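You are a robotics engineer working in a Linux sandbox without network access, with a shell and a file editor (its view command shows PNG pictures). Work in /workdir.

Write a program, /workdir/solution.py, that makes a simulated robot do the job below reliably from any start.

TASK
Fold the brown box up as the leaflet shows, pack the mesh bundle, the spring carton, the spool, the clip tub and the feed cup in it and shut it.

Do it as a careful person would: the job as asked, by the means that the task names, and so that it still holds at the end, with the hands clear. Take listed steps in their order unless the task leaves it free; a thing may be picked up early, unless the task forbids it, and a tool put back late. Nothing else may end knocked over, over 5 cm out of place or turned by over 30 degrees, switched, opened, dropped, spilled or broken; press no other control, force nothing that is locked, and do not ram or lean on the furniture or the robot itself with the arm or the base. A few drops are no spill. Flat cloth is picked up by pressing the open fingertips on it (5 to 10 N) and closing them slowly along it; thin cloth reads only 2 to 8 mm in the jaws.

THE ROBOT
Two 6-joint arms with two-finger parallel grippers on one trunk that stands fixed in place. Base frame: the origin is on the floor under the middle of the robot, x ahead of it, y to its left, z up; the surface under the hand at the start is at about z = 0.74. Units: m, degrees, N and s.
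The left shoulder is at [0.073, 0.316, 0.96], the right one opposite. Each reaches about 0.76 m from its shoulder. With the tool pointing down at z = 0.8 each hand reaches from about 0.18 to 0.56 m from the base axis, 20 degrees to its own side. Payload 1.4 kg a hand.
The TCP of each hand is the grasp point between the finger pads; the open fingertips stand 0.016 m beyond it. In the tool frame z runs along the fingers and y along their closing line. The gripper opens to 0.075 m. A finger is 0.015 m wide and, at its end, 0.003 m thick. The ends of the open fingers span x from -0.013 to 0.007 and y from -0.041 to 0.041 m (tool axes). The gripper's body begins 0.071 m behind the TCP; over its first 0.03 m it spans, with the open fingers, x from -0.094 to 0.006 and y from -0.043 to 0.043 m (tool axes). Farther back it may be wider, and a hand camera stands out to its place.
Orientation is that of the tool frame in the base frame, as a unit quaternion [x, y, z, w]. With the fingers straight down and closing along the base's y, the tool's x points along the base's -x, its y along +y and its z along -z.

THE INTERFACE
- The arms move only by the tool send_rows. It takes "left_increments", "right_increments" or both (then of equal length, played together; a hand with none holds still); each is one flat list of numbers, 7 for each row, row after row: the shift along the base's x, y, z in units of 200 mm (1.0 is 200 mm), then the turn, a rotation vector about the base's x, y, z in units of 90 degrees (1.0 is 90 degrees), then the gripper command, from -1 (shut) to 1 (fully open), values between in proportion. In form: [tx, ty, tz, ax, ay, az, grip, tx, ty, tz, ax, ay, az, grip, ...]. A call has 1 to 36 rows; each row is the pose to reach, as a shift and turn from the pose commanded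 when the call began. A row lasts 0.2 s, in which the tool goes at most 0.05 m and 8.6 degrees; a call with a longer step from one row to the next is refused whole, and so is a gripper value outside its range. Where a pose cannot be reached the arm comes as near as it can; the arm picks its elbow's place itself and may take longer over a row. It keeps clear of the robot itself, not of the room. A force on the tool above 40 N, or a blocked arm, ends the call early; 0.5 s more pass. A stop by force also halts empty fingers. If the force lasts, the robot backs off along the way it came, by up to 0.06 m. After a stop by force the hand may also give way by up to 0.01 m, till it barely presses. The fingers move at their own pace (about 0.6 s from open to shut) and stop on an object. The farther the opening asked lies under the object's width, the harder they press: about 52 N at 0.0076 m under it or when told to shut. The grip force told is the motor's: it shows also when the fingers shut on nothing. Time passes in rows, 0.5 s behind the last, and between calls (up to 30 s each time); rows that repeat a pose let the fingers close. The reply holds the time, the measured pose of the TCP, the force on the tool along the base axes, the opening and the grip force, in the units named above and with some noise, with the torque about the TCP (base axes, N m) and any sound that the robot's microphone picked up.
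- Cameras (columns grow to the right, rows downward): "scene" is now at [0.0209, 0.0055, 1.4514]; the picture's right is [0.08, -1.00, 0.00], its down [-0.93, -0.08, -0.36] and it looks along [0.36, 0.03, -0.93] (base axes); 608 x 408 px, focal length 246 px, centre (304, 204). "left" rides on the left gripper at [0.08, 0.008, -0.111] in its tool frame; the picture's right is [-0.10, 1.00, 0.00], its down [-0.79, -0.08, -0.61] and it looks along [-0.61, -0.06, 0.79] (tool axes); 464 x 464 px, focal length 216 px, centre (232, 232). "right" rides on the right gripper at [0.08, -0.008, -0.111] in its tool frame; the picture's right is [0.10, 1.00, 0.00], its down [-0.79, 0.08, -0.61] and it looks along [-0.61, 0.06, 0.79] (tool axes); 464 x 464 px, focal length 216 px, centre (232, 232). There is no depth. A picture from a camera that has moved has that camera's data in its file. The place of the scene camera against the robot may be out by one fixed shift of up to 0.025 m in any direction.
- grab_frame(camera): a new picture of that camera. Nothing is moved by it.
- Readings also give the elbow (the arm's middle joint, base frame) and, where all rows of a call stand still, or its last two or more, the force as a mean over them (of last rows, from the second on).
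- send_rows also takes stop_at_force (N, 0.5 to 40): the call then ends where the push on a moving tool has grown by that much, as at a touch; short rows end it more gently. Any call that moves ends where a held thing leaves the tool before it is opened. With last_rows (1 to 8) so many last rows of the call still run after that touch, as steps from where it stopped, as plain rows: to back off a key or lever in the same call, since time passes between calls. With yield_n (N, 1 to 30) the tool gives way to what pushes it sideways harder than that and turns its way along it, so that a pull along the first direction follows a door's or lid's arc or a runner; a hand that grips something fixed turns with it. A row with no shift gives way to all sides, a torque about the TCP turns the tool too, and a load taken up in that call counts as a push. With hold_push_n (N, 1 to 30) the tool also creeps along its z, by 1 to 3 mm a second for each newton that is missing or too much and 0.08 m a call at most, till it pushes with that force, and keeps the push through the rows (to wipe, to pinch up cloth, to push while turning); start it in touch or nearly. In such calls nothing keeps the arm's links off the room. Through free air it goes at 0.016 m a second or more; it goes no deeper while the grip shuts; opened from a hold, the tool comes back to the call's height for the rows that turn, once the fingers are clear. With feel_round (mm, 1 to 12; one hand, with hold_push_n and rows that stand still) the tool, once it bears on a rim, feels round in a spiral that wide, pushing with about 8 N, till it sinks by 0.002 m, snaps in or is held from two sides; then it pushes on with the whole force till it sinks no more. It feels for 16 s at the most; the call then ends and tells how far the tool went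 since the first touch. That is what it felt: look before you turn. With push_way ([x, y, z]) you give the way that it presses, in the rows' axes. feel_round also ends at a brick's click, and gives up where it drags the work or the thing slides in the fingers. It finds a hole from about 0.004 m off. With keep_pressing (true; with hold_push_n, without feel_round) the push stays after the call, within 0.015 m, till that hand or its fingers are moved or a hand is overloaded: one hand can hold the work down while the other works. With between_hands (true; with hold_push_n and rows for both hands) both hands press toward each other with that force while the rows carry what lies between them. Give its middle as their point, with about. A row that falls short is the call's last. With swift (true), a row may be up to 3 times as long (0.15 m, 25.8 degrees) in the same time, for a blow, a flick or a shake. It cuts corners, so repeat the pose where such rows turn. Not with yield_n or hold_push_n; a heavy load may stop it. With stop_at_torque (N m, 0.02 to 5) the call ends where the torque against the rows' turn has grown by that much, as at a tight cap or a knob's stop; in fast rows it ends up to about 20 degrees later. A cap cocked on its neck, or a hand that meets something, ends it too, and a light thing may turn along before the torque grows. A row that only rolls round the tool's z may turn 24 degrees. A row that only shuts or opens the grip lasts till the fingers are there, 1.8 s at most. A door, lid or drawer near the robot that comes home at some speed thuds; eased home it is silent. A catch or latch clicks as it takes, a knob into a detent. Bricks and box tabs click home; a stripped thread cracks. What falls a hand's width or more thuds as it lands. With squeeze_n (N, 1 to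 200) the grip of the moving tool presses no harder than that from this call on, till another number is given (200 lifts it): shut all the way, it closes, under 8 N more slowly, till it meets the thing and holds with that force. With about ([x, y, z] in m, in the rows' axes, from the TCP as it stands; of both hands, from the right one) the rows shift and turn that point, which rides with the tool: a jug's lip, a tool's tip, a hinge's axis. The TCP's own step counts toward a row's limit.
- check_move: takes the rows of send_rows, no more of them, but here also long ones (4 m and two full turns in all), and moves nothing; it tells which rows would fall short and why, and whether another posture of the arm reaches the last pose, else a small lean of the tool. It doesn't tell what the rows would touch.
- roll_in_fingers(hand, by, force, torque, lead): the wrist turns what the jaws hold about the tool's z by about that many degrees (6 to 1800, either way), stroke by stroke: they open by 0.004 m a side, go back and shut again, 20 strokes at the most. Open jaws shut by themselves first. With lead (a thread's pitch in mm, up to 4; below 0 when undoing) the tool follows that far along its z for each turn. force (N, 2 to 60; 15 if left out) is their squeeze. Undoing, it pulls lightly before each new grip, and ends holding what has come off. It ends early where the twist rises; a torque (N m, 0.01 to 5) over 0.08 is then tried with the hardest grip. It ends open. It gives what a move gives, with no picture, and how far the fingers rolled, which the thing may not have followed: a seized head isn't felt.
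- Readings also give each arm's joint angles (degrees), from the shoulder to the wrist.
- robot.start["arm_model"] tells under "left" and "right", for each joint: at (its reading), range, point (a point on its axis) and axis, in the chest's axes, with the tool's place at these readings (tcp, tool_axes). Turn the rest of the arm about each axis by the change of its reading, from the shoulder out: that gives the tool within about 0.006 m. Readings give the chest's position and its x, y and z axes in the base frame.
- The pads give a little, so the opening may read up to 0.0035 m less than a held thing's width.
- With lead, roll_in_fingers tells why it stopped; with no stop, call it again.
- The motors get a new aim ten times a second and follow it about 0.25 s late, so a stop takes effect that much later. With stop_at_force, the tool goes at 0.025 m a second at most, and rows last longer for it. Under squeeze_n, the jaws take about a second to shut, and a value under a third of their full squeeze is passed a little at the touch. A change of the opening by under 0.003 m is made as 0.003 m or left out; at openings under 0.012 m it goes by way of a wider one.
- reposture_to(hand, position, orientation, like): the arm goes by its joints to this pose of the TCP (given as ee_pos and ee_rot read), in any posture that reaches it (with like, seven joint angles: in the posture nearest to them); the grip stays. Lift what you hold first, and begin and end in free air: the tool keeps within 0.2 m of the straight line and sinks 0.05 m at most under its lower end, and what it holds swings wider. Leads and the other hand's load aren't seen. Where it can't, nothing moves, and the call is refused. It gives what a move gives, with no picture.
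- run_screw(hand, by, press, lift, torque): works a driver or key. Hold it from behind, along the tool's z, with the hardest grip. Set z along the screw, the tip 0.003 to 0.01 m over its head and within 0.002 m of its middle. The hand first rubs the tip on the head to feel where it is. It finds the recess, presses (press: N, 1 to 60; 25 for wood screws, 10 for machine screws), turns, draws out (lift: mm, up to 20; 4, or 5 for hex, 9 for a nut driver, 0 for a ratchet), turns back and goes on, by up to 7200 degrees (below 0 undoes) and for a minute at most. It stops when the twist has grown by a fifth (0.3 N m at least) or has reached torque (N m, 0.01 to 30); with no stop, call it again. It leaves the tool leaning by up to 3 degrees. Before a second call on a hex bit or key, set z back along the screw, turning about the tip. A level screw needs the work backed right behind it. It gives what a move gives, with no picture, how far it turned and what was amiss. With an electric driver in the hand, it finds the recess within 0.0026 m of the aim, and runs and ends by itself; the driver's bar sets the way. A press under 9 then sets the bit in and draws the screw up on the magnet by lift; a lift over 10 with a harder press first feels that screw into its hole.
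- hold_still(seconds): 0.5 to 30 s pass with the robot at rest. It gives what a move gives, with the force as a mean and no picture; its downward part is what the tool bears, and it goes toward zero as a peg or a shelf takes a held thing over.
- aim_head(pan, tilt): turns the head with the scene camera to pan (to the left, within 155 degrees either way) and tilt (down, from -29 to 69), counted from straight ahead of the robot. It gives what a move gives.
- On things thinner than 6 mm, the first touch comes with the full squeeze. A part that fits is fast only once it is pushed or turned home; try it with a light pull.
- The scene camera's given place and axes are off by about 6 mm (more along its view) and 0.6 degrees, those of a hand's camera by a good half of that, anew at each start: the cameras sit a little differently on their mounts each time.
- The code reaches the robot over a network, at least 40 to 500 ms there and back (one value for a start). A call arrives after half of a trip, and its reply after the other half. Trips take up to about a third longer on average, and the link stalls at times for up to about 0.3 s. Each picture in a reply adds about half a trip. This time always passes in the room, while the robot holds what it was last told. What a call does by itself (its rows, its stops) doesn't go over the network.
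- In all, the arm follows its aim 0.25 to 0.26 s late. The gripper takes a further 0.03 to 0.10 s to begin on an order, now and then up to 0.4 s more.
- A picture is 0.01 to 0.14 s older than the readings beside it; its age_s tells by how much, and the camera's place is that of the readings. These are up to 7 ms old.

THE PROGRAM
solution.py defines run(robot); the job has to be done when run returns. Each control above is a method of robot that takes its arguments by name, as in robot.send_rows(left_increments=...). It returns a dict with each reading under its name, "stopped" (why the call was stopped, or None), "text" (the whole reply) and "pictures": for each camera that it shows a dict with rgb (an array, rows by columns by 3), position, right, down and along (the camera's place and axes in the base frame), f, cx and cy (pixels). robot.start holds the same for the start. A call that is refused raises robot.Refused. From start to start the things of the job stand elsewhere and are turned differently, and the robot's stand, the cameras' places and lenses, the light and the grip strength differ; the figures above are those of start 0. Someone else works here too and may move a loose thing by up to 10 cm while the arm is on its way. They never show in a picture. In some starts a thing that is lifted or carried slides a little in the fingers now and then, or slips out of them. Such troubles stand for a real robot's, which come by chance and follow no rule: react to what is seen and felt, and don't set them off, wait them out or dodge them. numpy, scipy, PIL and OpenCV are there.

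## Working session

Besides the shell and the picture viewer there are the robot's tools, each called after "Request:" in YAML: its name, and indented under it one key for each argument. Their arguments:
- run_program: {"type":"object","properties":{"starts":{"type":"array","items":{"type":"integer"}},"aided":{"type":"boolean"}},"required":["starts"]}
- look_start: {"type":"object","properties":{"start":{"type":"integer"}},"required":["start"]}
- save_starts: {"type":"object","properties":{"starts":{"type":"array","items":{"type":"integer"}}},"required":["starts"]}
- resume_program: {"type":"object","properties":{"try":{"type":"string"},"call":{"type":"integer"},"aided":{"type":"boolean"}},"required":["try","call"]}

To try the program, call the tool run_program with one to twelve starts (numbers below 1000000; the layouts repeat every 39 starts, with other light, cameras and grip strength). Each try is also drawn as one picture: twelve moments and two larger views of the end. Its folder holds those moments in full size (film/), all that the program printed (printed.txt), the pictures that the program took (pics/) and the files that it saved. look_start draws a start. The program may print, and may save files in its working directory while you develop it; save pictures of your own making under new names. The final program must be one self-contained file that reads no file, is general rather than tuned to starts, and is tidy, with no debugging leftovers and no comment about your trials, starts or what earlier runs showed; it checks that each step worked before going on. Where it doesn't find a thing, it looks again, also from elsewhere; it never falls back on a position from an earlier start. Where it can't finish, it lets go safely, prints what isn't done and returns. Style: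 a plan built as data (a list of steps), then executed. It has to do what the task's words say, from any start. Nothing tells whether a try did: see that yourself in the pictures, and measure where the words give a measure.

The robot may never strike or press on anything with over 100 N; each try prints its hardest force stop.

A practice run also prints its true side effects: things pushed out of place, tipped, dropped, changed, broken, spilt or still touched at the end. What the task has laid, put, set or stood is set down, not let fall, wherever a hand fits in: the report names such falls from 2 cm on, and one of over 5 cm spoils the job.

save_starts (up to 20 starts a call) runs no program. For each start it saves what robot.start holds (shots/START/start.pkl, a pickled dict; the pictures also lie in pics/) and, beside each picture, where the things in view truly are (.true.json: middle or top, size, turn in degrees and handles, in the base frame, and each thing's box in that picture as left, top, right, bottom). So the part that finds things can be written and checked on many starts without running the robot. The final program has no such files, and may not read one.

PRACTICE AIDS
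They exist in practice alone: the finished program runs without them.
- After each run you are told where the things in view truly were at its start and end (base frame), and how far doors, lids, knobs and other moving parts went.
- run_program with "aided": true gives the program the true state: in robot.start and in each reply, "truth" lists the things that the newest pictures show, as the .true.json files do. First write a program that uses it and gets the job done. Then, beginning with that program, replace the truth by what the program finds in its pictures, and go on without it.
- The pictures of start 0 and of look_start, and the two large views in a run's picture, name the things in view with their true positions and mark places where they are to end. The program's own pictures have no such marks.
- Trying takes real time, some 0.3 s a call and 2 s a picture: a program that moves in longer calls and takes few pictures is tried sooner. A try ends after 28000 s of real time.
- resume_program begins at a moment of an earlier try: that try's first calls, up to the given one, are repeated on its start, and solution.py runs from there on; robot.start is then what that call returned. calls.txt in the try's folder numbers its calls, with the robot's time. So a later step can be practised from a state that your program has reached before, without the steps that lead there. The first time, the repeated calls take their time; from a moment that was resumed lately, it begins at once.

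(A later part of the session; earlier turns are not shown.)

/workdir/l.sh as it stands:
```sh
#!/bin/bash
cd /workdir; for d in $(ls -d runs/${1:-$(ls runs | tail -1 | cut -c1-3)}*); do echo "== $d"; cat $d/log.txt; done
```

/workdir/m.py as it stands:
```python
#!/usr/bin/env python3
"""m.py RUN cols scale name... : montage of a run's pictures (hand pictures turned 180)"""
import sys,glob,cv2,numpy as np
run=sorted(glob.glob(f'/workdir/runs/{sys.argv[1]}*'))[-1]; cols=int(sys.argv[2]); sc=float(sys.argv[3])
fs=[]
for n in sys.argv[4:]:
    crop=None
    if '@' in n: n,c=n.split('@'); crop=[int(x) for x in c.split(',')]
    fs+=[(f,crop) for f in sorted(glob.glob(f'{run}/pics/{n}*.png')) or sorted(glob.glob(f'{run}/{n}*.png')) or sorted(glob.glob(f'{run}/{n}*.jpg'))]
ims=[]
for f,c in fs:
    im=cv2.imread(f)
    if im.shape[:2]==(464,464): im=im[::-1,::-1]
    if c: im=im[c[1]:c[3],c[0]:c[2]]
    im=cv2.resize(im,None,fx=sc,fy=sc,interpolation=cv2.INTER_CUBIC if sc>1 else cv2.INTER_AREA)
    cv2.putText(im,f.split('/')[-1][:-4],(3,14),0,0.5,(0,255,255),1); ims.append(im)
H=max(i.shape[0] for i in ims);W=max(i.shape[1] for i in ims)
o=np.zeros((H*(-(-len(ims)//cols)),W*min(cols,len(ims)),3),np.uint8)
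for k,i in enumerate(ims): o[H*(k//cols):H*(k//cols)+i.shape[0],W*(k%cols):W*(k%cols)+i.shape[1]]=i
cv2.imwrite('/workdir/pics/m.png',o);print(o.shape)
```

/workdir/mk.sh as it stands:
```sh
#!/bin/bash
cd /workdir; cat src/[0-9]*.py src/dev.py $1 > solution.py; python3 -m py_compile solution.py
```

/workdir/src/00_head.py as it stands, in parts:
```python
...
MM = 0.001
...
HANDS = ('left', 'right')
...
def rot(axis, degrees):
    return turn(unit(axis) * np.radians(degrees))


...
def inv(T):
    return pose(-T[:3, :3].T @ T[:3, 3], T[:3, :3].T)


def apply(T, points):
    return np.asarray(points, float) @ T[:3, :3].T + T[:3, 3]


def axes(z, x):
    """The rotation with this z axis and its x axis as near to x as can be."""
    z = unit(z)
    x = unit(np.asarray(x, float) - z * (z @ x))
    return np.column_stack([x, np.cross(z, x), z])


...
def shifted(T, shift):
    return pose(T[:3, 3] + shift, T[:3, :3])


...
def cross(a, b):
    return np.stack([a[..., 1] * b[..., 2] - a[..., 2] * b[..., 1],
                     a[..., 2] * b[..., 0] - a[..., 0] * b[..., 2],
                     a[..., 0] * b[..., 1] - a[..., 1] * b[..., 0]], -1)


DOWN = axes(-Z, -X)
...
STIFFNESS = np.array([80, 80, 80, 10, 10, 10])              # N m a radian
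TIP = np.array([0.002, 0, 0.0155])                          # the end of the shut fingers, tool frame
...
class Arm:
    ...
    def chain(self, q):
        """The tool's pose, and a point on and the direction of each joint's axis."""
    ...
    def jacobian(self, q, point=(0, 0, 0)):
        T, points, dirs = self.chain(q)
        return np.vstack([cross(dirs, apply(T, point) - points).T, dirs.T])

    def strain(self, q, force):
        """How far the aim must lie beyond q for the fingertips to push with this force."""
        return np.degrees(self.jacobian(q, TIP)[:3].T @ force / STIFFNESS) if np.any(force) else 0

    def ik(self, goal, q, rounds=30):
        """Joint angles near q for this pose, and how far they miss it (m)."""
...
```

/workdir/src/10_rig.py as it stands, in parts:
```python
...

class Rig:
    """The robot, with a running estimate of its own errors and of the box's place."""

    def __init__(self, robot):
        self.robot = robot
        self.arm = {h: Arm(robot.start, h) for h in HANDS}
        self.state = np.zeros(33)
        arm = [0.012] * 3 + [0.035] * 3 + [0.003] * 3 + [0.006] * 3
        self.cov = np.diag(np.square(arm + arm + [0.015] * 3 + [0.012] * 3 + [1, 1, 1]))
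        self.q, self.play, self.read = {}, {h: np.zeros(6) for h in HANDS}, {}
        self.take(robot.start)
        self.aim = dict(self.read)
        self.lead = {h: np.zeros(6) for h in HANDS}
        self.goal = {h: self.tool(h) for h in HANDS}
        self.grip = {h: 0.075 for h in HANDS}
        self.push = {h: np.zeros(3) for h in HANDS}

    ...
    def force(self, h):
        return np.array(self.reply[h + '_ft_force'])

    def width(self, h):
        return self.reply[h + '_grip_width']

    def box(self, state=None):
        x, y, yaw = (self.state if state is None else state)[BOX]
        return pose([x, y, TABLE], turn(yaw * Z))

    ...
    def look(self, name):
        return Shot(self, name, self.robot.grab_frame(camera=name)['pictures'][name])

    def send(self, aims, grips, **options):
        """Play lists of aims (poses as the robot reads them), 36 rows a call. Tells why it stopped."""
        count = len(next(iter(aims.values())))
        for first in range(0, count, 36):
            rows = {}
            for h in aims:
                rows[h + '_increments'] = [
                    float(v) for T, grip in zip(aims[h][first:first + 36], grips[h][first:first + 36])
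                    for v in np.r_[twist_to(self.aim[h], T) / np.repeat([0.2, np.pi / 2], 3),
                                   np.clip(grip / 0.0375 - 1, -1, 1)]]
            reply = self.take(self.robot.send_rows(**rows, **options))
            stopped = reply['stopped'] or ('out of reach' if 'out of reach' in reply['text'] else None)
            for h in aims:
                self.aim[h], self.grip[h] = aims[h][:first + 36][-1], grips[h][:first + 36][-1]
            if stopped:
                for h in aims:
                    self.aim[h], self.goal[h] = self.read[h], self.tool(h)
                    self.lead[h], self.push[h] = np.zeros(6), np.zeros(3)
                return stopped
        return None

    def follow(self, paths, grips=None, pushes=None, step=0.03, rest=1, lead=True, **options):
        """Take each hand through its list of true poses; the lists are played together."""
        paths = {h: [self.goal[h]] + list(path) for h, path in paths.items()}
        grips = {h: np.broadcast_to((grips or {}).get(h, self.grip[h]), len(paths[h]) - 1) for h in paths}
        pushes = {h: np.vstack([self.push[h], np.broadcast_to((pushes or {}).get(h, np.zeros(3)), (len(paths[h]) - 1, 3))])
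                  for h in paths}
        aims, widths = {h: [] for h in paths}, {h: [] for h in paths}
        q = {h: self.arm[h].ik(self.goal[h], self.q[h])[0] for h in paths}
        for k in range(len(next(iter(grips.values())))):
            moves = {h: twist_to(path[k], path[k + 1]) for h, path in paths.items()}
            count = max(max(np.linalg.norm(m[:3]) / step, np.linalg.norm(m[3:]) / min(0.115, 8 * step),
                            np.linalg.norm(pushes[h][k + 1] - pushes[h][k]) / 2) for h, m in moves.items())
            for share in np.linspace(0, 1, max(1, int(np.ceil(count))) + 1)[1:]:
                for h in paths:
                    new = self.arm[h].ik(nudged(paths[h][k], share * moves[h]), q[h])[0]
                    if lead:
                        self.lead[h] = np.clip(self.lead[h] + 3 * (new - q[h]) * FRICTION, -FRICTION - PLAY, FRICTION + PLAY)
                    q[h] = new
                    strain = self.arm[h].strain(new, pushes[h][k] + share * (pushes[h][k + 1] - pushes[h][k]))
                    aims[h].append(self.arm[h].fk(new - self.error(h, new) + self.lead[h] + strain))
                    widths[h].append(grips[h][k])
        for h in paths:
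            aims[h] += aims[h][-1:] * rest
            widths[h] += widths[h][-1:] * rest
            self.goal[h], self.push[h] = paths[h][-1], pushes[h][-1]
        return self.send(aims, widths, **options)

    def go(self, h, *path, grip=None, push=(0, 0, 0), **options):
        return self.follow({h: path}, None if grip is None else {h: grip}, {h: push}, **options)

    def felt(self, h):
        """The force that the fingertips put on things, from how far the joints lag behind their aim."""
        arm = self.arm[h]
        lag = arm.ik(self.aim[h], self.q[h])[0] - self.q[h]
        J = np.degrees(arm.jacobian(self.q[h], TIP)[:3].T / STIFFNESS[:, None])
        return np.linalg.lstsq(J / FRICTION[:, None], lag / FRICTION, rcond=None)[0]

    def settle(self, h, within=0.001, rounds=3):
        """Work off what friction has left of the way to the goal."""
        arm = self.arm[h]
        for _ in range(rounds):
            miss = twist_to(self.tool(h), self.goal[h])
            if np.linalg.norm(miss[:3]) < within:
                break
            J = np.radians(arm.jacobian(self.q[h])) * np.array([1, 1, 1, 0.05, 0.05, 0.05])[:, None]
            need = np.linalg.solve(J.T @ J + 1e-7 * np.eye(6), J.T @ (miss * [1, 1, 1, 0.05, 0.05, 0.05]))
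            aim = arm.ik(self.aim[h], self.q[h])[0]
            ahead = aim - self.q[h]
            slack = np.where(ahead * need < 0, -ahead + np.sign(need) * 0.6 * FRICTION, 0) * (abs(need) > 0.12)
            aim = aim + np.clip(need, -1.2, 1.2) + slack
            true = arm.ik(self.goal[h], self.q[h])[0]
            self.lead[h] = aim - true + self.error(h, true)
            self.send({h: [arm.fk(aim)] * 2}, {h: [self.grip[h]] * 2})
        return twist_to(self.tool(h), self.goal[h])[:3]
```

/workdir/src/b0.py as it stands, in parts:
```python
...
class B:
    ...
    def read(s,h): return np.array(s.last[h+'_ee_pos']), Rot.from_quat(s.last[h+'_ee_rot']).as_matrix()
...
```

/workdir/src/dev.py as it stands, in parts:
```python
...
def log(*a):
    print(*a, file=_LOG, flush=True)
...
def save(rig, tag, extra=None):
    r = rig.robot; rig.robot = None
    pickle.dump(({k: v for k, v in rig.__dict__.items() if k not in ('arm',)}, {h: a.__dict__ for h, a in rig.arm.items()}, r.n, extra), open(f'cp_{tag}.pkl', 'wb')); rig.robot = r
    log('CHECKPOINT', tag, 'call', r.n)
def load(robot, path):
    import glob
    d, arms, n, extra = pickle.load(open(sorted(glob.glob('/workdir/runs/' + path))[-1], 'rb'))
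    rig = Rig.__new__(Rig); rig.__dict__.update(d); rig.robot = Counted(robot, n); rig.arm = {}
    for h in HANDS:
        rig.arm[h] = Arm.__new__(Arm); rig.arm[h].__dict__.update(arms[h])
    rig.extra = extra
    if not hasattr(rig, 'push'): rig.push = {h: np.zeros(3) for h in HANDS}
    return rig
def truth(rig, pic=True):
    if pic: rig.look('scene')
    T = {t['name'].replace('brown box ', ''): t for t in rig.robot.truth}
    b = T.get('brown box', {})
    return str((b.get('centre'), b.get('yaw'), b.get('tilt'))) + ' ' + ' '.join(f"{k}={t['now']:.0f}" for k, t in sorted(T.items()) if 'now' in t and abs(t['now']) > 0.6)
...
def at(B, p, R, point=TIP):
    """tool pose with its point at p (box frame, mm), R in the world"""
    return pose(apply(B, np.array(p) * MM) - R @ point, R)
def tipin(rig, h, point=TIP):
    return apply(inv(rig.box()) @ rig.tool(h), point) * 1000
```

View /workdir/pics/m.png

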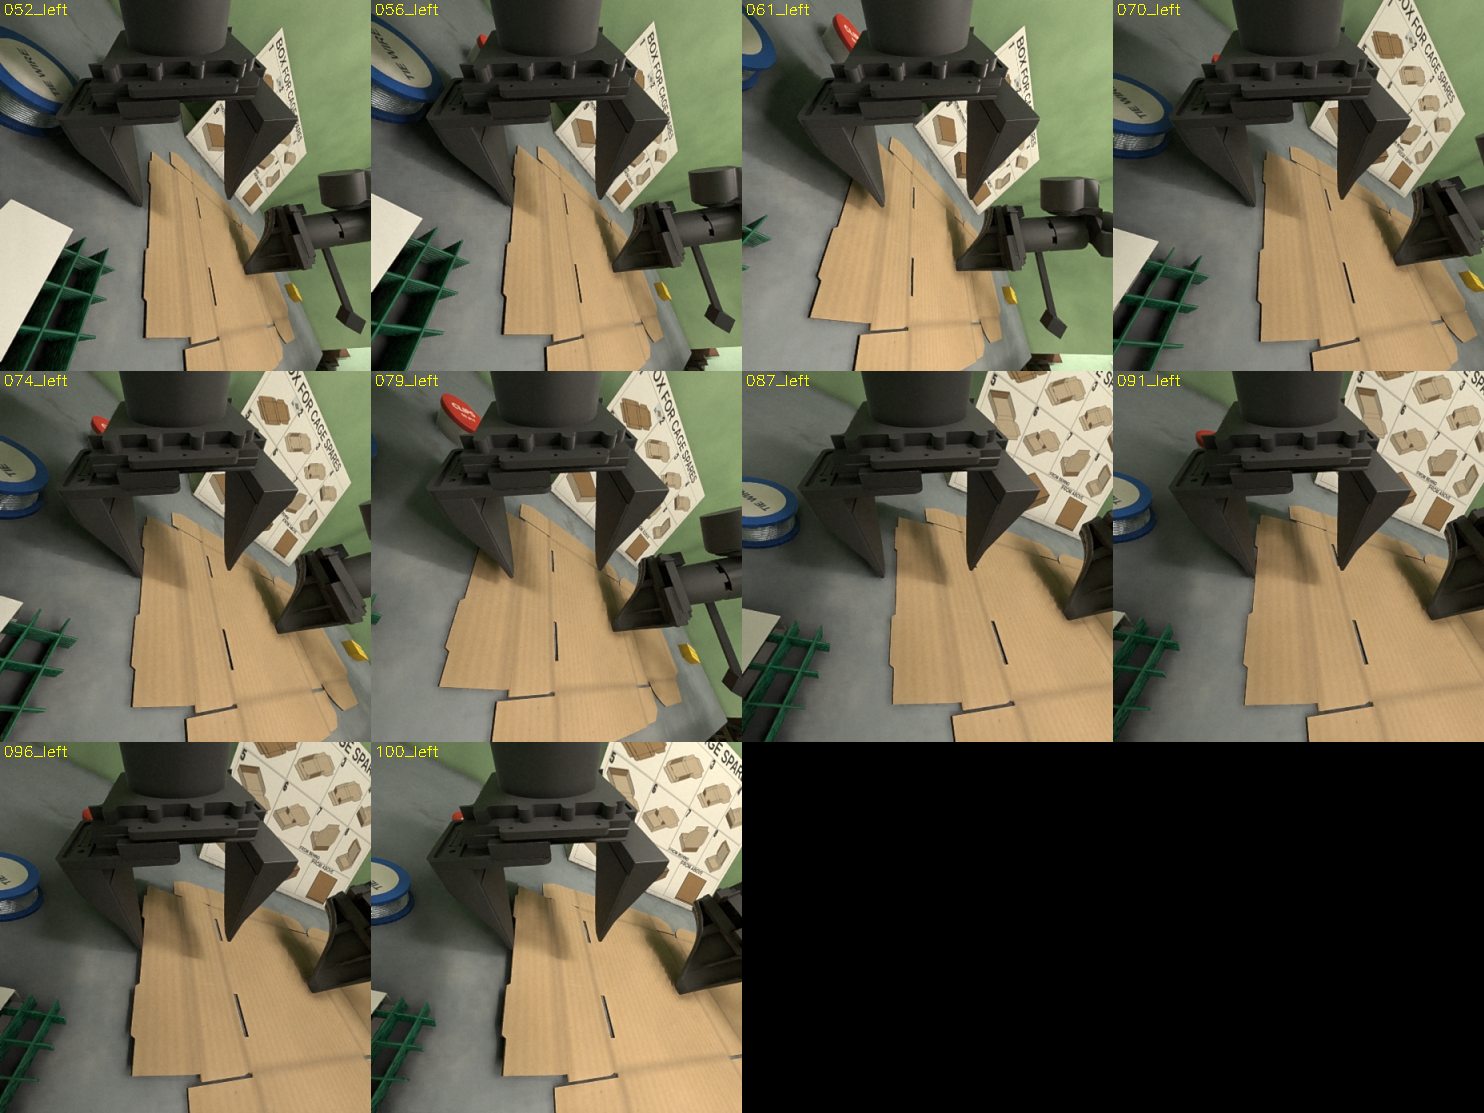

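```bash
cd /workdir
cat > e.py <<'EOF'
def run(robot):
    rig = load(robot,'006*/cp_cal.pkl'); B=rig.box(); b=B[:3,:3]; h='left'
    out=b@X; ax=np.cross(out,Z)     # rolling about ax lifts the outer finger
    R0=axes(-Z,Y if 1 else -Y)      # camera toward +y
    R0=axes(-Z,ax*np.sign(ax@Y))
    s=np.sign(R0[:,1]@out)
    def P(a,g,z=3,x=82):
        return at(B,(x,0,z),rot(ax,a)@R0,np.array([.002,-s*g/2,.0155]))
    def rep(t=''):
        g=rig.width(h); log(t,'in',tipin(rig,h,[.002,-s*g/2,.0155]),'out',tipin(rig,h,[.002,s*g/2,.0155]),round(g*1000,1),rig.reply[h+'_grasp_force'],b.T@rig.felt(h),truth(rig))
    for a in (-3,20,40,60): log(a,rig.arm[h].ik(P(a,.05),rig.q[h]))
    rig.go(h,P(-3,.062,50),P(-3,.062,9),grip=.062); rig.settle(h); rep()
    rig.go(h,P(-4,.062,2),step=.004); rig.go(h,P(-4,.062,2),push=-12*Z); rep(); rig.look(h)
    rig.go(h,P(-4,.053,2),push=-12*Z,grip=0,squeeze_n=6,rest=6); rep(); rig.look(h)
    for a in (2,8,15,25,35,45):
        g=rig.width(h)
        rig.go(h,P(a,g,2),push=-12*Z,step=.006); rep(a)
        if a in (15,45): rig.look(h)
    save(rig,'a45')
    g=rig.width(h)
    rig.go(h,P(45,.07,5),grip=.07); rep('open')
    rig.go(h,P(20,.07,70)); rep('away'); rig.look(h)
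    for i in range(2):
        rig.robot.hold_still(seconds=10); log(truth(rig))
    save(rig,'away')
EOF
./mk.sh e.py
```

```text
(no output)
```

Request:
resume_program:
  try: "006_start25"
  call: 26
  aided: true

```text
start 25: the program ran to its end; ended at 89 s after 34 calls; force stops 0; side effects: none; picture: runs/015_start25/film.png
truly, at the start (base frame, m): brown box middle [0.378, 0.141, 0.741], turned -178.0 degrees; mesh bundle middle [0.301, 0.398, 0.75], turned -98.0 degrees; brown box inside top [0.379, 0.139, 0.743], turned -178.0 degrees; spring carton middle [0.365, -0.343, 0.753], turned -99.0 degrees; spool middle [0.402, 0.428, 0.752], turned 62.0 degrees; clip tub middle [0.54, 0.387, 0.754], turned -44.0 degrees; feed cup middle [0.518, -0.258, 0.755], turned 28.0 degrees; brown box wall top middle [0.375, 0.274, 0.741], turned to -0.0 degrees (shut 90.0, open 0.0); brown box inner wall middle [0.374, 0.299, 0.741], turned to 0.0 degrees (shut 90.0, open 0.0); brown box front wall middle [0.376, 0.249, 0.741], turned to -0.0 degrees (shut 90.0, open 0.0); brown box right front ear middle [0.263, 0.248, 0.741], turned to -0.0 degrees (shut 90.0, open 0.0); brown box right side middle [0.265, 0.138, 0.741], turned to 0.0 degrees (shut 90.0, open 0.0); brown box left front ear middle [0.488, 0.254, 0.741], turned to -0.0 degrees (shut 90.0, open 0.0); brown box left side middle [0.492, 0.144, 0.741], turned to 0.0 degrees (shut 90.0, open 0.0); brown box lid flap middle [0.387, -0.169, 0.741], turned to 0.0 degrees (shut 90.0, open 0.0); brown box back wall middle [0.381, 0.033, 0.741], turned to -0.0 degrees (shut 90.0, open 0.0)
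truly, at the end (base frame, m): brown box middle [0.373, 0.14, 0.741], turned -178.0 degrees; mesh bundle middle [0.301, 0.398, 0.75], turned -98.0 degrees; brown box inside top [0.373, 0.139, 0.743], turned -178.0 degrees; spring carton middle [0.365, -0.343, 0.753], turned -99.0 degrees; feed cup middle [0.518, -0.258, 0.755], turned 28.0 degrees; brown box right side middle [0.26, 0.136, 0.742], turned to 0.1 degrees (shut 90.0, open 0.0); brown box right back ear middle [0.264, 0.029, 0.742], turned to 0.2 degrees (shut 90.0, open 0.0); brown box right front ear middle [0.256, 0.247, 0.742], turned to 0.0 degrees (shut 90.0, open 0.0); brown box front wall middle [0.369, 0.249, 0.742], turned to 0.0 degrees (shut 90.0, open 0.0); brown box back wall middle [0.377, 0.032, 0.741], turned to -0.0 degrees (shut 90.0, open 0.0); brown box wall top middle [0.368, 0.274, 0.742], turned to -0.0 degrees (shut 90.0, open 0.0); brown box inner wall middle [0.367, 0.298, 0.742], turned to -0.0 degrees (shut 90.0, open 0.0); brown box right lid wing middle [0.277, -0.077, 0.742], turned to 0.0 degrees (shut 90.0, open 0.0); brown box left side middle [0.486, 0.144, 0.741], turned to -0.0 degrees (shut 90.0, open 0.0); brown box lid middle [0.38, -0.071, 0.741], turned to 0.0 degrees (shut 90.0, open 0.0); brown box left back ear middle [0.489, 0.037, 0.742], turned to 0.0 degrees (shut 90.0, open 0.0)
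truly, parts that move: brown box wall top turns from 90 (shut) to 0 (open) degrees: -0 at the start, -0 to -0 on the way, -0 at the end; brown box inner wall turns from 90 (shut) to 0 (open) degrees: 0 at the start, 0 to 0 on the way, -0 at the end; brown box front wall turns from 90 (shut) to 0 (open) degrees: -0 at the start, -0 to -0 on the way, 0 at the end; brown box right front ear turns from 90 (shut) to 0 (open) degrees: -0 at the start, -0 to -0 on the way, 0 at the end; brown box right side turns from 90 (shut) to 0 (open) degrees: 0 at the start, 0 to 13.6 on the way, 0.1 at the end; brown box left front ear turns from 90 (shut) to 0 (open) degrees: -0 at the start, -0 to -0 on the way, 0 at the end; brown box left side turns from 90 (shut) to 0 (open) degrees: 0 at the start, 0 to 0 on the way, -0 at the end; brown box lid flap turns from 90 (shut) to 0 (open) degrees: 0 at the start, 0 to 0 on the way, 0 at the end
```

```bash
cd /workdir; ./l.sh; ./m.py 015 5 0.65 '*left'
```

```text
== runs/015_start25
-3 (array([ 45.3,  26.3, 129.8,  21.9,  92.2, -43.6]), np.float64(3.896986200489857e-06))
20 (array([ 36.6,  38.7, 108.3,  49.1,  77.9, -54. ]), np.float64(3.180134020810158e-07))
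40 (array([ 31.4,  55.4,  85.1,  74.7,  69.8, -64. ]), np.float64(2.2812716612964595e-06))
60 (array([ 28. ,  79.3,  48.1,  88. ,  65.1, -74.4]), np.float64(0.10529263577699352))
 in [81.4 -0.2  8.8] out [143.5  -0.2   5.5] 62.1 0.1 [0.5 1.  3.1] ([0.378, 0.141, 0.741], -178.0, 0) 
 in [82.2  1.1  5.1] out [143.8   0.9   0.9] 61.8 0.0 [ -0.8  -1.  -17.3] ([0.378, 0.141, 0.741], -178.0, 0) 
 in [88.6  1.6  3.4] out [136.5   1.3   0.7] 48.0 9.3 [ -1.2  -1.2 -16.2] ([0.376, 0.141, 0.741], -178.0, 0) 
2 in [88.3  1.3  3.1] out [135.9   0.9   5.7] 47.7 8.1 [ -0.2  -1.2 -16.4] ([0.376, 0.141, 0.741], -178.0, 0) right side=7
8 in [88.   1.6  3.1] out [134.8   1.2  10.2] 47.4 6.9 [  0.3  -0.9 -14.1] ([0.376, 0.141, 0.741], -178.0, 0) right side=14
15 in [88.7  1.9  3.1] out [122.6   1.9  12.4] 35.2 0.0 [  0.5  -0.4 -12.5] ([0.375, 0.141, 0.741], -178.0, 0) 
25 in [92.5  3.2  2.7] out [92.5  3.2  2.7] 0.0 1.7 [ 0.4  0.  -9.1] ([0.371, 0.141, 0.741], -178.0, 0) 
35 in [91.1  2.6  1.1] out [91.1  2.6  1.1] 0.0 1.3 [-1.7 -0.5 -9.7] ([0.371, 0.141, 0.741], -178.0, 0) 
45 in [90.9  2.5  0.4] out [90.9  2.5  0.4] 0.0 1.4 [-2.7 -0.3 -9.2] ([0.371, 0.141, 0.741], -178.0, 0) 
CHECKPOINT a45 call 51
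open in [88.3  0.1  7.3] out [136.1   1.1  57.6] 69.4 0.1 [ 0.  -0.4 -1.1] ([0.373, 0.14, 0.741], -178.0, 0) 
away in [82.3 -0.6 69.5] out [147.5  -0.5  93.2] 69.4 0.1 [-0.2  0.1  0. ] ([0.373, 0.14, 0.741], -178.0, 0) 
([0.373, 0.14, 0.741], -178.0, 0) 
([0.373, 0.14, 0.741], -178.0, 0) 
CHECKPOINT away call 60
(302, 1510, 3)
```

View /workdir/pics/m.png

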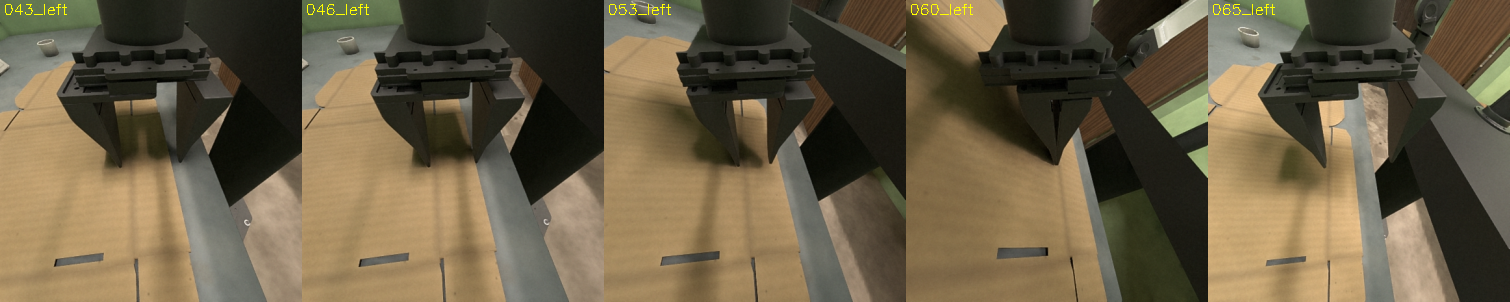

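```bash
cd /workdir; cat > e.py <<'EOF'
def run(robot):
    rig = load(robot,'006*/cp_cal.pkl'); B=rig.box(); b=B[:3,:3]; h='left'
    out=b@X; ax=np.cross(out,Z)     # rolling about ax lifts the outer finger
    R0=axes(-Z,ax*np.sign(ax@Y))
    s=np.sign(R0[:,1]@out)
    def P(a,g,z=3,x=80):
        return at(B,(x,0,z),rot(ax,a)@R0,np.array([.002,-s*g/2,.0155]))
    def rep(t=''):
        g=rig.width(h); log(t,'in',tipin(rig,h,[.002,-s*g/2,.0155]),'out',tipin(rig,h,[.002,s*g/2,.0155]),round(g*1000,1),rig.reply[h+'_grasp_force'],b.T@rig.felt(h),rig.reply['time_s'],truth(rig,0))
    for sq,N,angs in ((6,12,(8,8,8,8,8,8,8,8)),(6,12,(25,35)),(14,22,(4,8,12,16,22,30,40))):
        log('squeeze',sq); rig.look('scene')
        c=[t for t in rig.robot.truth if t['name']=='brown box'][0]['centre']; B=shifted(rig.box(),[c[0]-.378,c[1]-.141,0])
        rig.go(h,P(-3,.064,30),P(-3,.064,9),grip=.064); rig.settle(h); rig.look('scene')
        rig.go(h,P(-5,.064,2),step=.004); rig.go(h,P(-5,.064,2),push=-10*Z); rep()
        rig.go(h,P(-5,.064,2),push=-10*Z,grip=0,squeeze_n=sq,rest=6); rep(); g=rig.width(h); x=80+(.064-g)*500
        for a in angs:
            rig.go(h,P(a,g,2,x),push=-N*Z,step=.012); rep(a)
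            if rig.width(h)<g-.012: break
        else:
            if angs[-1]>30: save(rig,'up'); return
        rig.go(h,P(a,.064,30),grip=.064); rep('open')
EOF
./mk.sh e.py
```

```text
(no output)
```

Request:
resume_program:
  try: "006_start25"
  call: 26
  aided: true

```text
start 25: the program ran to its end; ended at 107 s after 38 calls; force stops 0; side effects: none; picture: runs/016_start25/film.png
truly, at the start (base frame, m): brown box middle [0.378, 0.141, 0.741], turned -178.0 degrees; mesh bundle middle [0.301, 0.398, 0.75], turned -98.0 degrees; brown box inside top [0.379, 0.139, 0.743], turned -178.0 degrees; spring carton middle [0.365, -0.343, 0.753], turned -99.0 degrees; spool middle [0.402, 0.428, 0.752], turned 62.0 degrees; clip tub middle [0.54, 0.387, 0.754], turned -44.0 degrees; feed cup middle [0.518, -0.258, 0.755], turned 28.0 degrees; brown box wall top middle [0.375, 0.274, 0.741], turned to -0.0 degrees (shut 90.0, open 0.0); brown box inner wall middle [0.374, 0.299, 0.741], turned to 0.0 degrees (shut 90.0, open 0.0); brown box front wall middle [0.376, 0.249, 0.741], turned to -0.0 degrees (shut 90.0, open 0.0); brown box right front ear middle [0.263, 0.248, 0.741], turned to -0.0 degrees (shut 90.0, open 0.0); brown box right side middle [0.265, 0.138, 0.741], turned to 0.0 degrees (shut 90.0, open 0.0); brown box left front ear middle [0.488, 0.254, 0.741], turned to -0.0 degrees (shut 90.0, open 0.0); brown box left side middle [0.492, 0.144, 0.741], turned to 0.0 degrees (shut 90.0, open 0.0); brown box lid flap middle [0.387, -0.169, 0.741], turned to 0.0 degrees (shut 90.0, open 0.0); brown box back wall middle [0.381, 0.033, 0.741], turned to -0.0 degrees (shut 90.0, open 0.0)
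truly, at the end (base frame, m): brown box middle [0.39, 0.14, 0.741], turned -179.0 degrees; mesh bundle middle [0.301, 0.398, 0.75], turned -98.0 degrees; brown box inside top [0.39, 0.138, 0.743], turned -179.0 degrees; spring carton middle [0.365, -0.343, 0.753], turned -99.0 degrees; spool middle [0.402, 0.428, 0.752], turned 62.0 degrees; clip tub middle [0.54, 0.387, 0.754], turned -44.0 degrees; feed cup middle [0.518, -0.258, 0.755], turned 28.0 degrees; brown box right side middle [0.277, 0.139, 0.742], turned to 0.1 degrees (shut 90.0, open 0.0); brown box right back ear middle [0.278, 0.031, 0.742], turned to 0.5 degrees (shut 90.0, open 0.0); brown box right front ear middle [0.276, 0.249, 0.742], turned to 0.1 degrees (shut 90.0, open 0.0); brown box back wall middle [0.391, 0.032, 0.741], turned to -0.0 degrees (shut 90.0, open 0.0); brown box front wall middle [0.389, 0.248, 0.742], turned to 0.0 degrees (shut 90.0, open 0.0); brown box wall top middle [0.389, 0.273, 0.742], turned to -0.0 degrees (shut 90.0, open 0.0); brown box inner wall middle [0.389, 0.298, 0.742], turned to -0.0 degrees (shut 90.0, open 0.0); brown box right lid wing middle [0.289, -0.075, 0.742], turned to 0.0 degrees (shut 90.0, open 0.0); brown box left side middle [0.503, 0.141, 0.741], turned to -0.0 degrees (shut 90.0, open 0.0)
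truly, parts that move: brown box wall top turns from 90 (shut) to 0 (open) degrees: -0 at the start, -0 to -0 on the way, -0 at the end; brown box inner wall turns from 90 (shut) to 0 (open) degrees: 0 at the start, 0 to 0 on the way, -0 at the end; brown box front wall turns from 90 (shut) to 0 (open) degrees: -0 at the start, -0 to 0.1 on the way, 0 at the end; brown box right front ear turns from 90 (shut) to 0 (open) degrees: -0 at the start, -0 to 0.1 on the way, 0.1 at the end; brown box right side turns from 90 (shut) to 0 (open) degrees: 0 at the start, 0 to 12.4 on the way, 0.1 at the end; brown box left front ear turns from 90 (shut) to 0 (open) degrees: -0 at the start, -0 to -0 on the way, -0 at the end; brown box left side turns from 90 (shut) to 0 (open) degrees: 0 at the start, 0 to 0 on the way, -0 at the end; brown box lid flap turns from 90 (shut) to 0 (open) degrees: 0 at the start, 0 to 0 on the way, 0 at the end
```

```bash
cd /workdir; ./l.sh
```

```text
== runs/016_start25
squeeze 6
 in [81.1  0.2  6. ] out [144.6   0.3   0.8] 63.7 0.1 [ -1.2  -1.  -16.2] 51.4 ([0.378, 0.141, 0.741], -178.0, 0) 
 in [98.9 -0.8  3.1] out [137.8  -0.6   0.4] 39.0 7.2 [ -1.6  -1.5 -16.7] 58.1 ([0.374, 0.142, 0.741], -178.0, 0) 
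8 in [98.3  0.4  3.4] out [136.9   0.4   9.3] 39.0 6.1 [  0.3  -0.8 -13.9] 59.5 ([0.374, 0.142, 0.741], -178.0, 0) right side=12
8 in [98.2  0.4  3.4] out [136.8   0.4   9.3] 39.0 5.7 [  0.3  -0.8 -13.9] 60.5 ([0.374, 0.142, 0.741], -178.0, 0) right side=12
8 in [98.2  0.4  3.4] out [136.8   0.4   9.3] 39.0 6.2 [  0.3  -0.8 -13.9] 61.5 ([0.374, 0.142, 0.741], -178.0, 0) right side=12
8 in [98.2  0.4  3.4] out [136.8   0.4   9.3] 39.0 6.5 [  0.3  -0.8 -13.9] 62.4 ([0.374, 0.142, 0.741], -178.0, 0) right side=12
8 in [98.2  0.4  3.4] out [136.8   0.4   9.3] 39.0 5.5 [  0.3  -0.8 -13.9] 63.4 ([0.374, 0.142, 0.741], -178.0, 0) right side=12
8 in [98.1  0.4  3.4] out [136.7   0.4   9.3] 39.0 5.9 [  0.2  -0.8 -13.8] 64.4 ([0.374, 0.142, 0.741], -178.0, 0) right side=12
8 in [98.1  0.4  3.4] out [136.7   0.4   9.3] 39.0 6.0 [  0.2  -0.8 -13.8] 65.4 ([0.374, 0.142, 0.741], -178.0, 0) right side=12
8 in [98.1  0.4  3.4] out [136.7   0.4   9.3] 39.0 6.0 [  0.2  -0.8 -13.8] 66.4 ([0.374, 0.142, 0.741], -178.0, 0) right side=12
open in [80.5  1.7 28.6] out [143.8   1.6  38.1] 64.0 0.1 [-0.6  0.4  3.6] 68.3 ([0.38, 0.142, 0.742], -179.0, 0) 
squeeze 6
 in [78.8 -1.2  6. ] out [142.3  -1.2   0.8] 63.7 0.0 [ -1.2  -0.9 -16.2] 74.1 ([0.38, 0.142, 0.742], -179.0, 0) 
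 in [95.3 -2.   3.6] out [136.2  -1.8   0.9] 41.0 8.2 [ -1.7  -1.3 -16.4] 80.9 ([0.375, 0.142, 0.741], -178.0, 0) 
25 in [96.  -0.7  2.9] out [119.5  -0.8  13.7] 25.9 0.1 [  0.2   0.1 -10.4] 82.9 ([0.374, 0.142, 0.741], -178.0, 0) 
open in [78.2  1.7 29.5] out [136.3   1.4  57.1] 64.3 0.0 [-1.3  0.2  2.6] 84.8 ([0.386, 0.141, 0.742], -179.0, 0) 
squeeze 14
 in [73.6 -1.1  6.2] out [137.3  -0.9   1. ] 64.0 0.0 [ -1.2  -0.9 -16.4] 92.2 ([0.386, 0.141, 0.742], -179.0, 0) 
 in [91.2 -1.9  3.5] out [129.5  -1.6   0.9] 38.4 8.7 [ -1.6  -1.3 -16.5] 98.9 ([0.382, 0.141, 0.741], -179.0, 0) 
4 in [91.9 -0.9  2.9] out [129.8  -0.9   6.4] 38.1 8.8 [  0.6  -1.2 -25.9] 100.9 ([0.382, 0.141, 0.741], -179.0, 0) right side=9
8 in [91.7 -0.9  2.9] out [129.3  -0.9   8.8] 38.1 8.3 [  0.8  -1.  -24.6] 101.9 ([0.382, 0.141, 0.741], -179.0, 0) right side=12
12 in [93.9  0.1  2.5] out [104.8   0.    4.8] 11.2 0.1 [  1.2   0.  -21.3] 103.9 ([0.38, 0.14, 0.741], -179.0, 0) 
open in [72.7  1.5 29. ] out [135.4   1.3  43. ] 64.3 0.0 [-0.8  0.4  3.3] 106.8 ([0.39, 0.14, 0.741], -179.0, 0) 
```

```bash
cd /workdir
python3 - <<'EOF'
import re
s=open('src/00_head.py').read()
s=s.replace('''    def strain(self, q, force):
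        """How far the aim must lie beyond q for the fingertips to push with this force."""
        return np.degrees(self.jacobian(q, TIP)[:3].T @ force / STIFFNESS) if np.any(force) else 0
''','''    def strain(self, q, wrench):
        """How far the aim must lie beyond q for the fingertips to put this force and torque on things."""
        return np.degrees(self.jacobian(q, TIP).T @ wrench / STIFFNESS) if np.any(wrench) else 0
''')
open('src/00_head.py','w').write(s)
s=open('src/10_rig.py').read()
s=s.replace("self.push = {h: np.zeros(3) for h in HANDS}","self.push = {h: np.zeros(6) for h in HANDS}")
s=s.replace("self.lead[h], self.push[h] = np.zeros(6), np.zeros(3)","self.lead[h], self.push[h] = np.zeros(6), np.zeros(6)")
s=s.replace("np.broadcast_to((pushes or {}).get(h, np.zeros(3)), (len(paths[h]) - 1, 3))])","np.broadcast_to(wrench((pushes or {}).get(h, np.zeros(3))), (len(paths[h]) - 1, 6))])")
s=s.replace("np.linalg.norm(pushes[h][k + 1] - pushes[h][k]) / 2)","np.linalg.norm((pushes[h][k + 1] - pushes[h][k]) * [1, 1, 1, 5, 5, 5]) / 3)")
s=s.replace('''class Rig:''','''def wrench(push):
    """Forces, filled up with zero torques where they have none."""
    push = np.asarray(push, float)
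    return push if push.shape[-1] == 6 else np.concatenate([push, 0 * push], -1)


class Rig:''')
s=s.replace('''    def settle(''','''    def felt6(self, h):
        arm = self.arm[h]
        lag = arm.ik(self.aim[h], self.q[h])[0] - self.q[h]
        return np.linalg.solve(arm.jacobian(self.q[h], TIP).T, np.radians(lag) * STIFFNESS)

    def settle(''')
open('src/10_rig.py','w').write(s)
s=open('src/dev.py').read()
s=s.replace("    if not hasattr(rig, 'push'): rig.push = {h: np.zeros(3) for h in HANDS}\n","    rig.push = {h: wrench(getattr(rig, 'push', {}).get(h, np.zeros(3))) for h in HANDS}\n")
open('src/dev.py','w').write(s)
EOF
cat > e.py <<'EOF'
def run(robot):
    rig = load(robot,'006*/cp_cal.pkl'); B=rig.box(); b=B[:3,:3]; h='left'
    out=b@X; ax=np.cross(out,Z)     # rolling about ax lifts the outer finger
    R0=axes(-Z,ax*np.sign(ax@Y))
    s=np.sign(R0[:,1]@out)
    def P(a,g,z=3,x=87):
        return at(B,(x,0,z),rot(ax,a)@R0,np.array([.002,-s*g/2,.0155]))
    def W(a,g,N,M):
        r=-rot(ax,a)@out*g/2
        return np.r_[-N*Z,np.cross(r,-N*Z)+M*ax]
    def rep(t=''):
        g=rig.width(h); w=rig.felt6(h); log(t,'in',tipin(rig,h,[.002,-s*g/2,.0155]),'out',tipin(rig,h,[.002,s*g/2,.0155]),round(g*1000,1),rig.reply[h+'_grasp_force'],b.T@rig.felt(h),'M',round(w[3:]@ax,2),truth(rig,0))
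    rig.go(h,P(-2,.054,30),P(-2,.054,9),grip=.054); rig.settle(h); rig.look('scene')
    rig.go(h,P(-2,.054,3),step=.004); rep(); rig.go(h,P(-3,.054,2),push=W(0,.054,15,-.05)); rep()
    rig.go(h,P(-3,.049,2),push=W(0,.05,18,-.05),grip=.047,rest=3); rep(); g=rig.width(h)
    rig.go(h,P(-3,g,2),push=W(0,.05,22,0),grip=.044,rest=3); rep(); g=rig.width(h); rig.look('scene')
    for a in (2,8,14,20,26,32,40,48):
        rig.go(h,P(a,g,2),push=W(a,g,20,min(.4,(a+4)*.025)),step=.012); rep(a)
        if rig.width(h)<g-.012: break
    save(rig,'up'); rig.look(h)
    rig.go(h,P(a,.064,10),grip=.064); rep('open')
    rig.go(h,P(10,.064,70),grip=.064); rep('open'); rig.look(h); rig.look('scene')
    for i in range(2):
        rig.robot.hold_still(seconds=10); log(truth(rig))
    save(rig,'away')
EOF
./mk.sh e.py
```

```text
(no output)
```

Request:
resume_program:
  try: "006_start25"
  call: 26
  aided: true

```text
start 25: the program ran to its end; ended at 90 s after 26 calls; force stops 0; side effects: none; picture: runs/017_start25/film.png
truly, at the start (base frame, m): brown box middle [0.378, 0.141, 0.741], turned -178.0 degrees; mesh bundle middle [0.301, 0.398, 0.75], turned -98.0 degrees; brown box inside top [0.379, 0.139, 0.743], turned -178.0 degrees; spring carton middle [0.365, -0.343, 0.753], turned -99.0 degrees; spool middle [0.402, 0.428, 0.752], turned 62.0 degrees; clip tub middle [0.54, 0.387, 0.754], turned -44.0 degrees; feed cup middle [0.518, -0.258, 0.755], turned 28.0 degrees; brown box wall top middle [0.375, 0.274, 0.741], turned to -0.0 degrees (shut 90.0, open 0.0); brown box inner wall middle [0.374, 0.299, 0.741], turned to 0.0 degrees (shut 90.0, open 0.0); brown box front wall middle [0.376, 0.249, 0.741], turned to -0.0 degrees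 (shut 90.0, open 0.0); brown box right front ear middle [0.263, 0.248, 0.741], turned to -0.0 degrees (shut 90.0, open 0.0); brown box right side middle [0.265, 0.138, 0.741], turned to 0.0 degrees (shut 90.0, open 0.0); brown box left front ear middle [0.488, 0.254, 0.741], turned to -0.0 degrees (shut 90.0, open 0.0); brown box left side middle [0.492, 0.144, 0.741], turned to 0.0 degrees (shut 90.0, open 0.0); brown box lid flap middle [0.387, -0.169, 0.741], turned to 0.0 degrees (shut 90.0, open 0.0); brown box back wall middle [0.381, 0.033, 0.741], turned to -0.0 degrees (shut 90.0, open 0.0)
truly, at the end (base frame, m): brown box middle [0.377, 0.141, 0.741], turned -178.0 degrees; mesh bundle middle [0.301, 0.398, 0.75], turned -98.0 degrees; brown box inside top [0.377, 0.14, 0.743], turned -178.0 degrees; spring carton middle [0.365, -0.343, 0.753], turned -99.0 degrees; spool middle [0.402, 0.428, 0.752], turned 62.0 degrees; feed cup middle [0.518, -0.258, 0.755], turned 28.0 degrees; brown box right side middle [0.264, 0.138, 0.746], turned to 12.3 degrees (shut 90.0, open 0.0); brown box right back ear middle [0.268, 0.03, 0.746], turned to 0.2 degrees (shut 90.0, open 0.0); brown box right front ear middle [0.261, 0.248, 0.746], turned to 0.0 degrees (shut 90.0, open 0.0); brown box back wall middle [0.38, 0.033, 0.742], turned to 0.1 degrees (shut 90.0, open 0.0); brown box front wall middle [0.374, 0.249, 0.742], turned to 0.0 degrees (shut 90.0, open 0.0); brown box wall top middle [0.373, 0.274, 0.742], turned to -0.0 degrees (shut 90.0, open 0.0); brown box inner wall middle [0.372, 0.299, 0.742], turned to -0.0 degrees (shut 90.0, open 0.0); brown box right lid wing middle [0.28, -0.076, 0.742], turned to 0.0 degrees (shut 90.0, open 0.0); brown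 box left side middle [0.49, 0.145, 0.741], turned to -0.0 degrees (shut 90.0, open 0.0); brown box lid middle [0.383, -0.07, 0.742], turned to -0.1 degrees (shut 90.0, open 0.0)
truly, parts that move: brown box wall top turns from 90 (shut) to 0 (open) degrees: -0 at the start, -0 to -0 on the way, -0 at the end; brown box inner wall turns from 90 (shut) to 0 (open) degrees: 0 at the start, 0 to 0 on the way, -0 at the end; brown box front wall turns from 90 (shut) to 0 (open) degrees: -0 at the start, -0 to -0 on the way, 0 at the end; brown box right front ear turns from 90 (shut) to 0 (open) degrees: -0 at the start, -0 to -0 on the way, 0 at the end; brown box right side turns from 90 (shut) to 0 (open) degrees: 0 at the start, 0 to 33.3 on the way, 12.3 at the end; brown box left front ear turns from 90 (shut) to 0 (open) degrees: -0 at the start, -0 to -0 on the way, -0 at the end; brown box left side turns from 90 (shut) to 0 (open) degrees: 0 at the start, 0 to 0 on the way, -0 at the end; brown box lid flap turns from 90 (shut) to 0 (open) degrees: 0 at the start, 0 to 0 on the way, 0 at the end
```

```bash
cd /workdir; ./l.sh
```

```text
== runs/017_start25
 in [84.6  2.6  4.5] out [138.7   2.7   2.2] 54.1 0.5 [-0.1 -0.2 -2.9] M -0.11 ([0.378, 0.141, 0.741], -178.0, 0) 
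 in [86.9  2.2  2.8] out [140.6   2.3   0.2] 53.8 0.1 [  1.2  -0.8 -18.6] M -0.53 ([0.378, 0.141, 0.741], -178.0, 0) 
 in [88.9  2.5  3. ] out [137.1   2.5   0.5] 48.3 7.6 [  1.4  -1.2 -21.8] M 1.21 ([0.377, 0.141, 0.741], -178.0, 0) 
 in [89.5  2.3  2.7] out [136.8   2.3   0.5] 47.4 16.0 [  1.9  -1.2 -26.4] M 0.91 ([0.377, 0.141, 0.741], -178.0, 0) 
2 in [89.5  2.6  2.8] out [136.4   2.5   4.7] 47.0 14.6 [  3.1  -1.1 -24.7] M 1.85 ([0.377, 0.141, 0.741], -178.0, 0) right side=6
8 in [89.2  2.8  2.7] out [135.4   2.7   9.8] 46.7 12.8 [  3.9  -0.7 -22.9] M 1.31 ([0.377, 0.141, 0.741], -178.0, 0) right side=13
14 in [88.7  2.9  2.5] out [133.6   2.7  14.1] 46.4 11.0 [  4.2  -0.3 -20.7] M 1.99 ([0.377, 0.141, 0.741], -178.0, 0) right side=20
20 in [88.2  3.   2.6] out [131.2   2.8  18.4] 45.8 9.5 [  4.   -0.2 -19.4] M 2.56 ([0.377, 0.141, 0.741], -178.0, 0) right side=27
26 in [87.6  3.5  2. ] out [128.3   3.1  21.9] 45.4 6.5 [  3.6  -0.1 -18.6] M 2.39 ([0.377, 0.141, 0.741], -178.0, 0) right side=33
32 in [87.   3.1  1.7] out [123.9   2.8  24.7] 43.5 0.1 [  3.5  -0.1 -18.3] M 2.25 ([0.377, 0.141, 0.741], -178.0, 0) right side=12
40 in [86.4  3.3  1.2] out [119.7   3.   28.7] 43.2 0.0 [  2.9   0.  -17.7] M 2.25 ([0.377, 0.141, 0.741], -178.0, 0) right side=12
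48 in [85.8  3.4  0.7] out [114.9   3.   32.2] 42.9 0.0 [  2.3   0.1 -17.4] M 1.93 ([0.377, 0.141, 0.741], -178.0, 0) right side=12
CHECKPOINT up call 43
open in [91.1 -0.2  7.4] out [133.2   0.   55.6] 64.0 0.1 [-1.2 -0.1  1.4] M -0.99 ([0.377, 0.141, 0.741], -178.0, 0) right side=12
open in [86.6 -0.3 69.2] out [149.6   0.1  80.6] 64.0 0.2 [-0.4  0.1  0.1] M -2.39 ([0.377, 0.141, 0.741], -178.0, 0) right side=12
([0.377, 0.141, 0.741], -178.0, 0) right side=12
([0.377, 0.141, 0.741], -178.0, 0) right side=12
CHECKPOINT away call 52
```

```bash
cd /workdir
cat > e.py <<'EOF'
def run(robot):
    rig = load(robot,'017*/cp_away.pkl'); B=rig.box(); b=B[:3,:3]; h='left'
    A=rig.arm[h]; T,pts,dirs=A.chain(rig.q[h]); log('joints in tool',apply(inv(T),pts)*1000, (dirs@T[:3,:3]).round(2))
    out=b@X; ax=np.cross(out,Z)     # rolling about ax lifts the outer finger
    R0=axes(-Z,ax*np.sign(ax@Y))
    s=np.sign(R0[:,1]@out); L=43.2; d=22
    def P(a,g,z=2,x=91.5-d):
        return at(B,(x,0,z),rot(ax,a)@R0,np.array([.002,-s*g/2,.0155]))
    def W(a,g,N,M):
        r=-rot(ax,a)@out*g/2
        return np.r_[-N*Z,np.cross(r,-N*Z)+M*ax]
    def rep(t=''):
        g=rig.width(h); log(t,'in',tipin(rig,h,[.002,-s*g/2,.0155]),'out',tipin(rig,h,[.002,s*g/2,.0155]),round(g*1000,1),rig.reply[h+'_grasp_force'],b.T@rig.felt(h),truth(rig,0))
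    def chord(th,hh):
        t=np.radians(th); v=np.array([L*np.cos(t)+1.5*np.sin(t)+d,L*np.sin(t)-1.5*np.cos(t)-1.5]); n=np.linalg.norm(v)
        return np.degrees(np.arctan2(v[1],v[0])-np.arcsin(hh/n)),np.sqrt(n*n-hh*hh)*MM
    for th0,ths in ((12,(12,25,40,55,65)),(44,(44,60,80,95,105,115))):
        hh=L*np.sin(np.radians(th0))-3; g=chord(th0,hh)[1]+.008
        rig.go(h,P(0,g,50),P(0,g,9),grip=g); rig.settle(h); rig.look('scene')
        rig.go(h,P(0,g),push=W(0,g,12,0)); rep()
        for th in ths:
            a,g=chord(th,hh)
            rig.go(h,P(a,g),push=W(a,g,14,.15),grip=g-.0015,step=.012,rest=2); rep((th,round(a),round(g*1000,1)))
        rig.look(h)
        rig.go(h,P(a,.074,8),grip=.074,rest=3); rep('open')
        rig.go(h,P(0,.074,70)); rep('open')
    rig.look(h); rig.look('scene'); save(rig,'away')
    # unfold
    pt=TIP
    rig.go(h,at(B,(60,0,70),R0),grip=0);rig.go(h,at(B,(60,0,32),R0))
    r='right'; Rr=rot(X,30)@rot(Z,20)@DOWN
    rig.go(r,at(B,(30,80,70),Rr),at(B,(30,80,8),Rr),grip=0);rig.go(r,at(B,(30,80,2),Rr),push=-20*Z); rig.look('scene')
    for th in (100,80,60,40,20):
        t=np.radians(th); p=(91.5+34*np.cos(t)-4*np.sin(t),-20,1.5+34*np.sin(t)+4*np.cos(t))
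        rig.go(h,at(B,p,rot(X,-15)@R0),step=.01); log(th,np.array(p),tipin(rig,h),b.T@rig.felt(h),truth(rig,0))
    rig.go(h,at(B,(p[0],-20,3),rot(X,-15)@R0),push=-8*Z,step=.01); log(th,np.array(p),tipin(rig,h),b.T@rig.felt(h),truth(rig,0))
    rig.go(h,at(B,(100,-20,70),rot(X,-15)@R0),step=.01); log(truth(rig))
EOF
./mk.sh e.py
```

```text
(no output)
```

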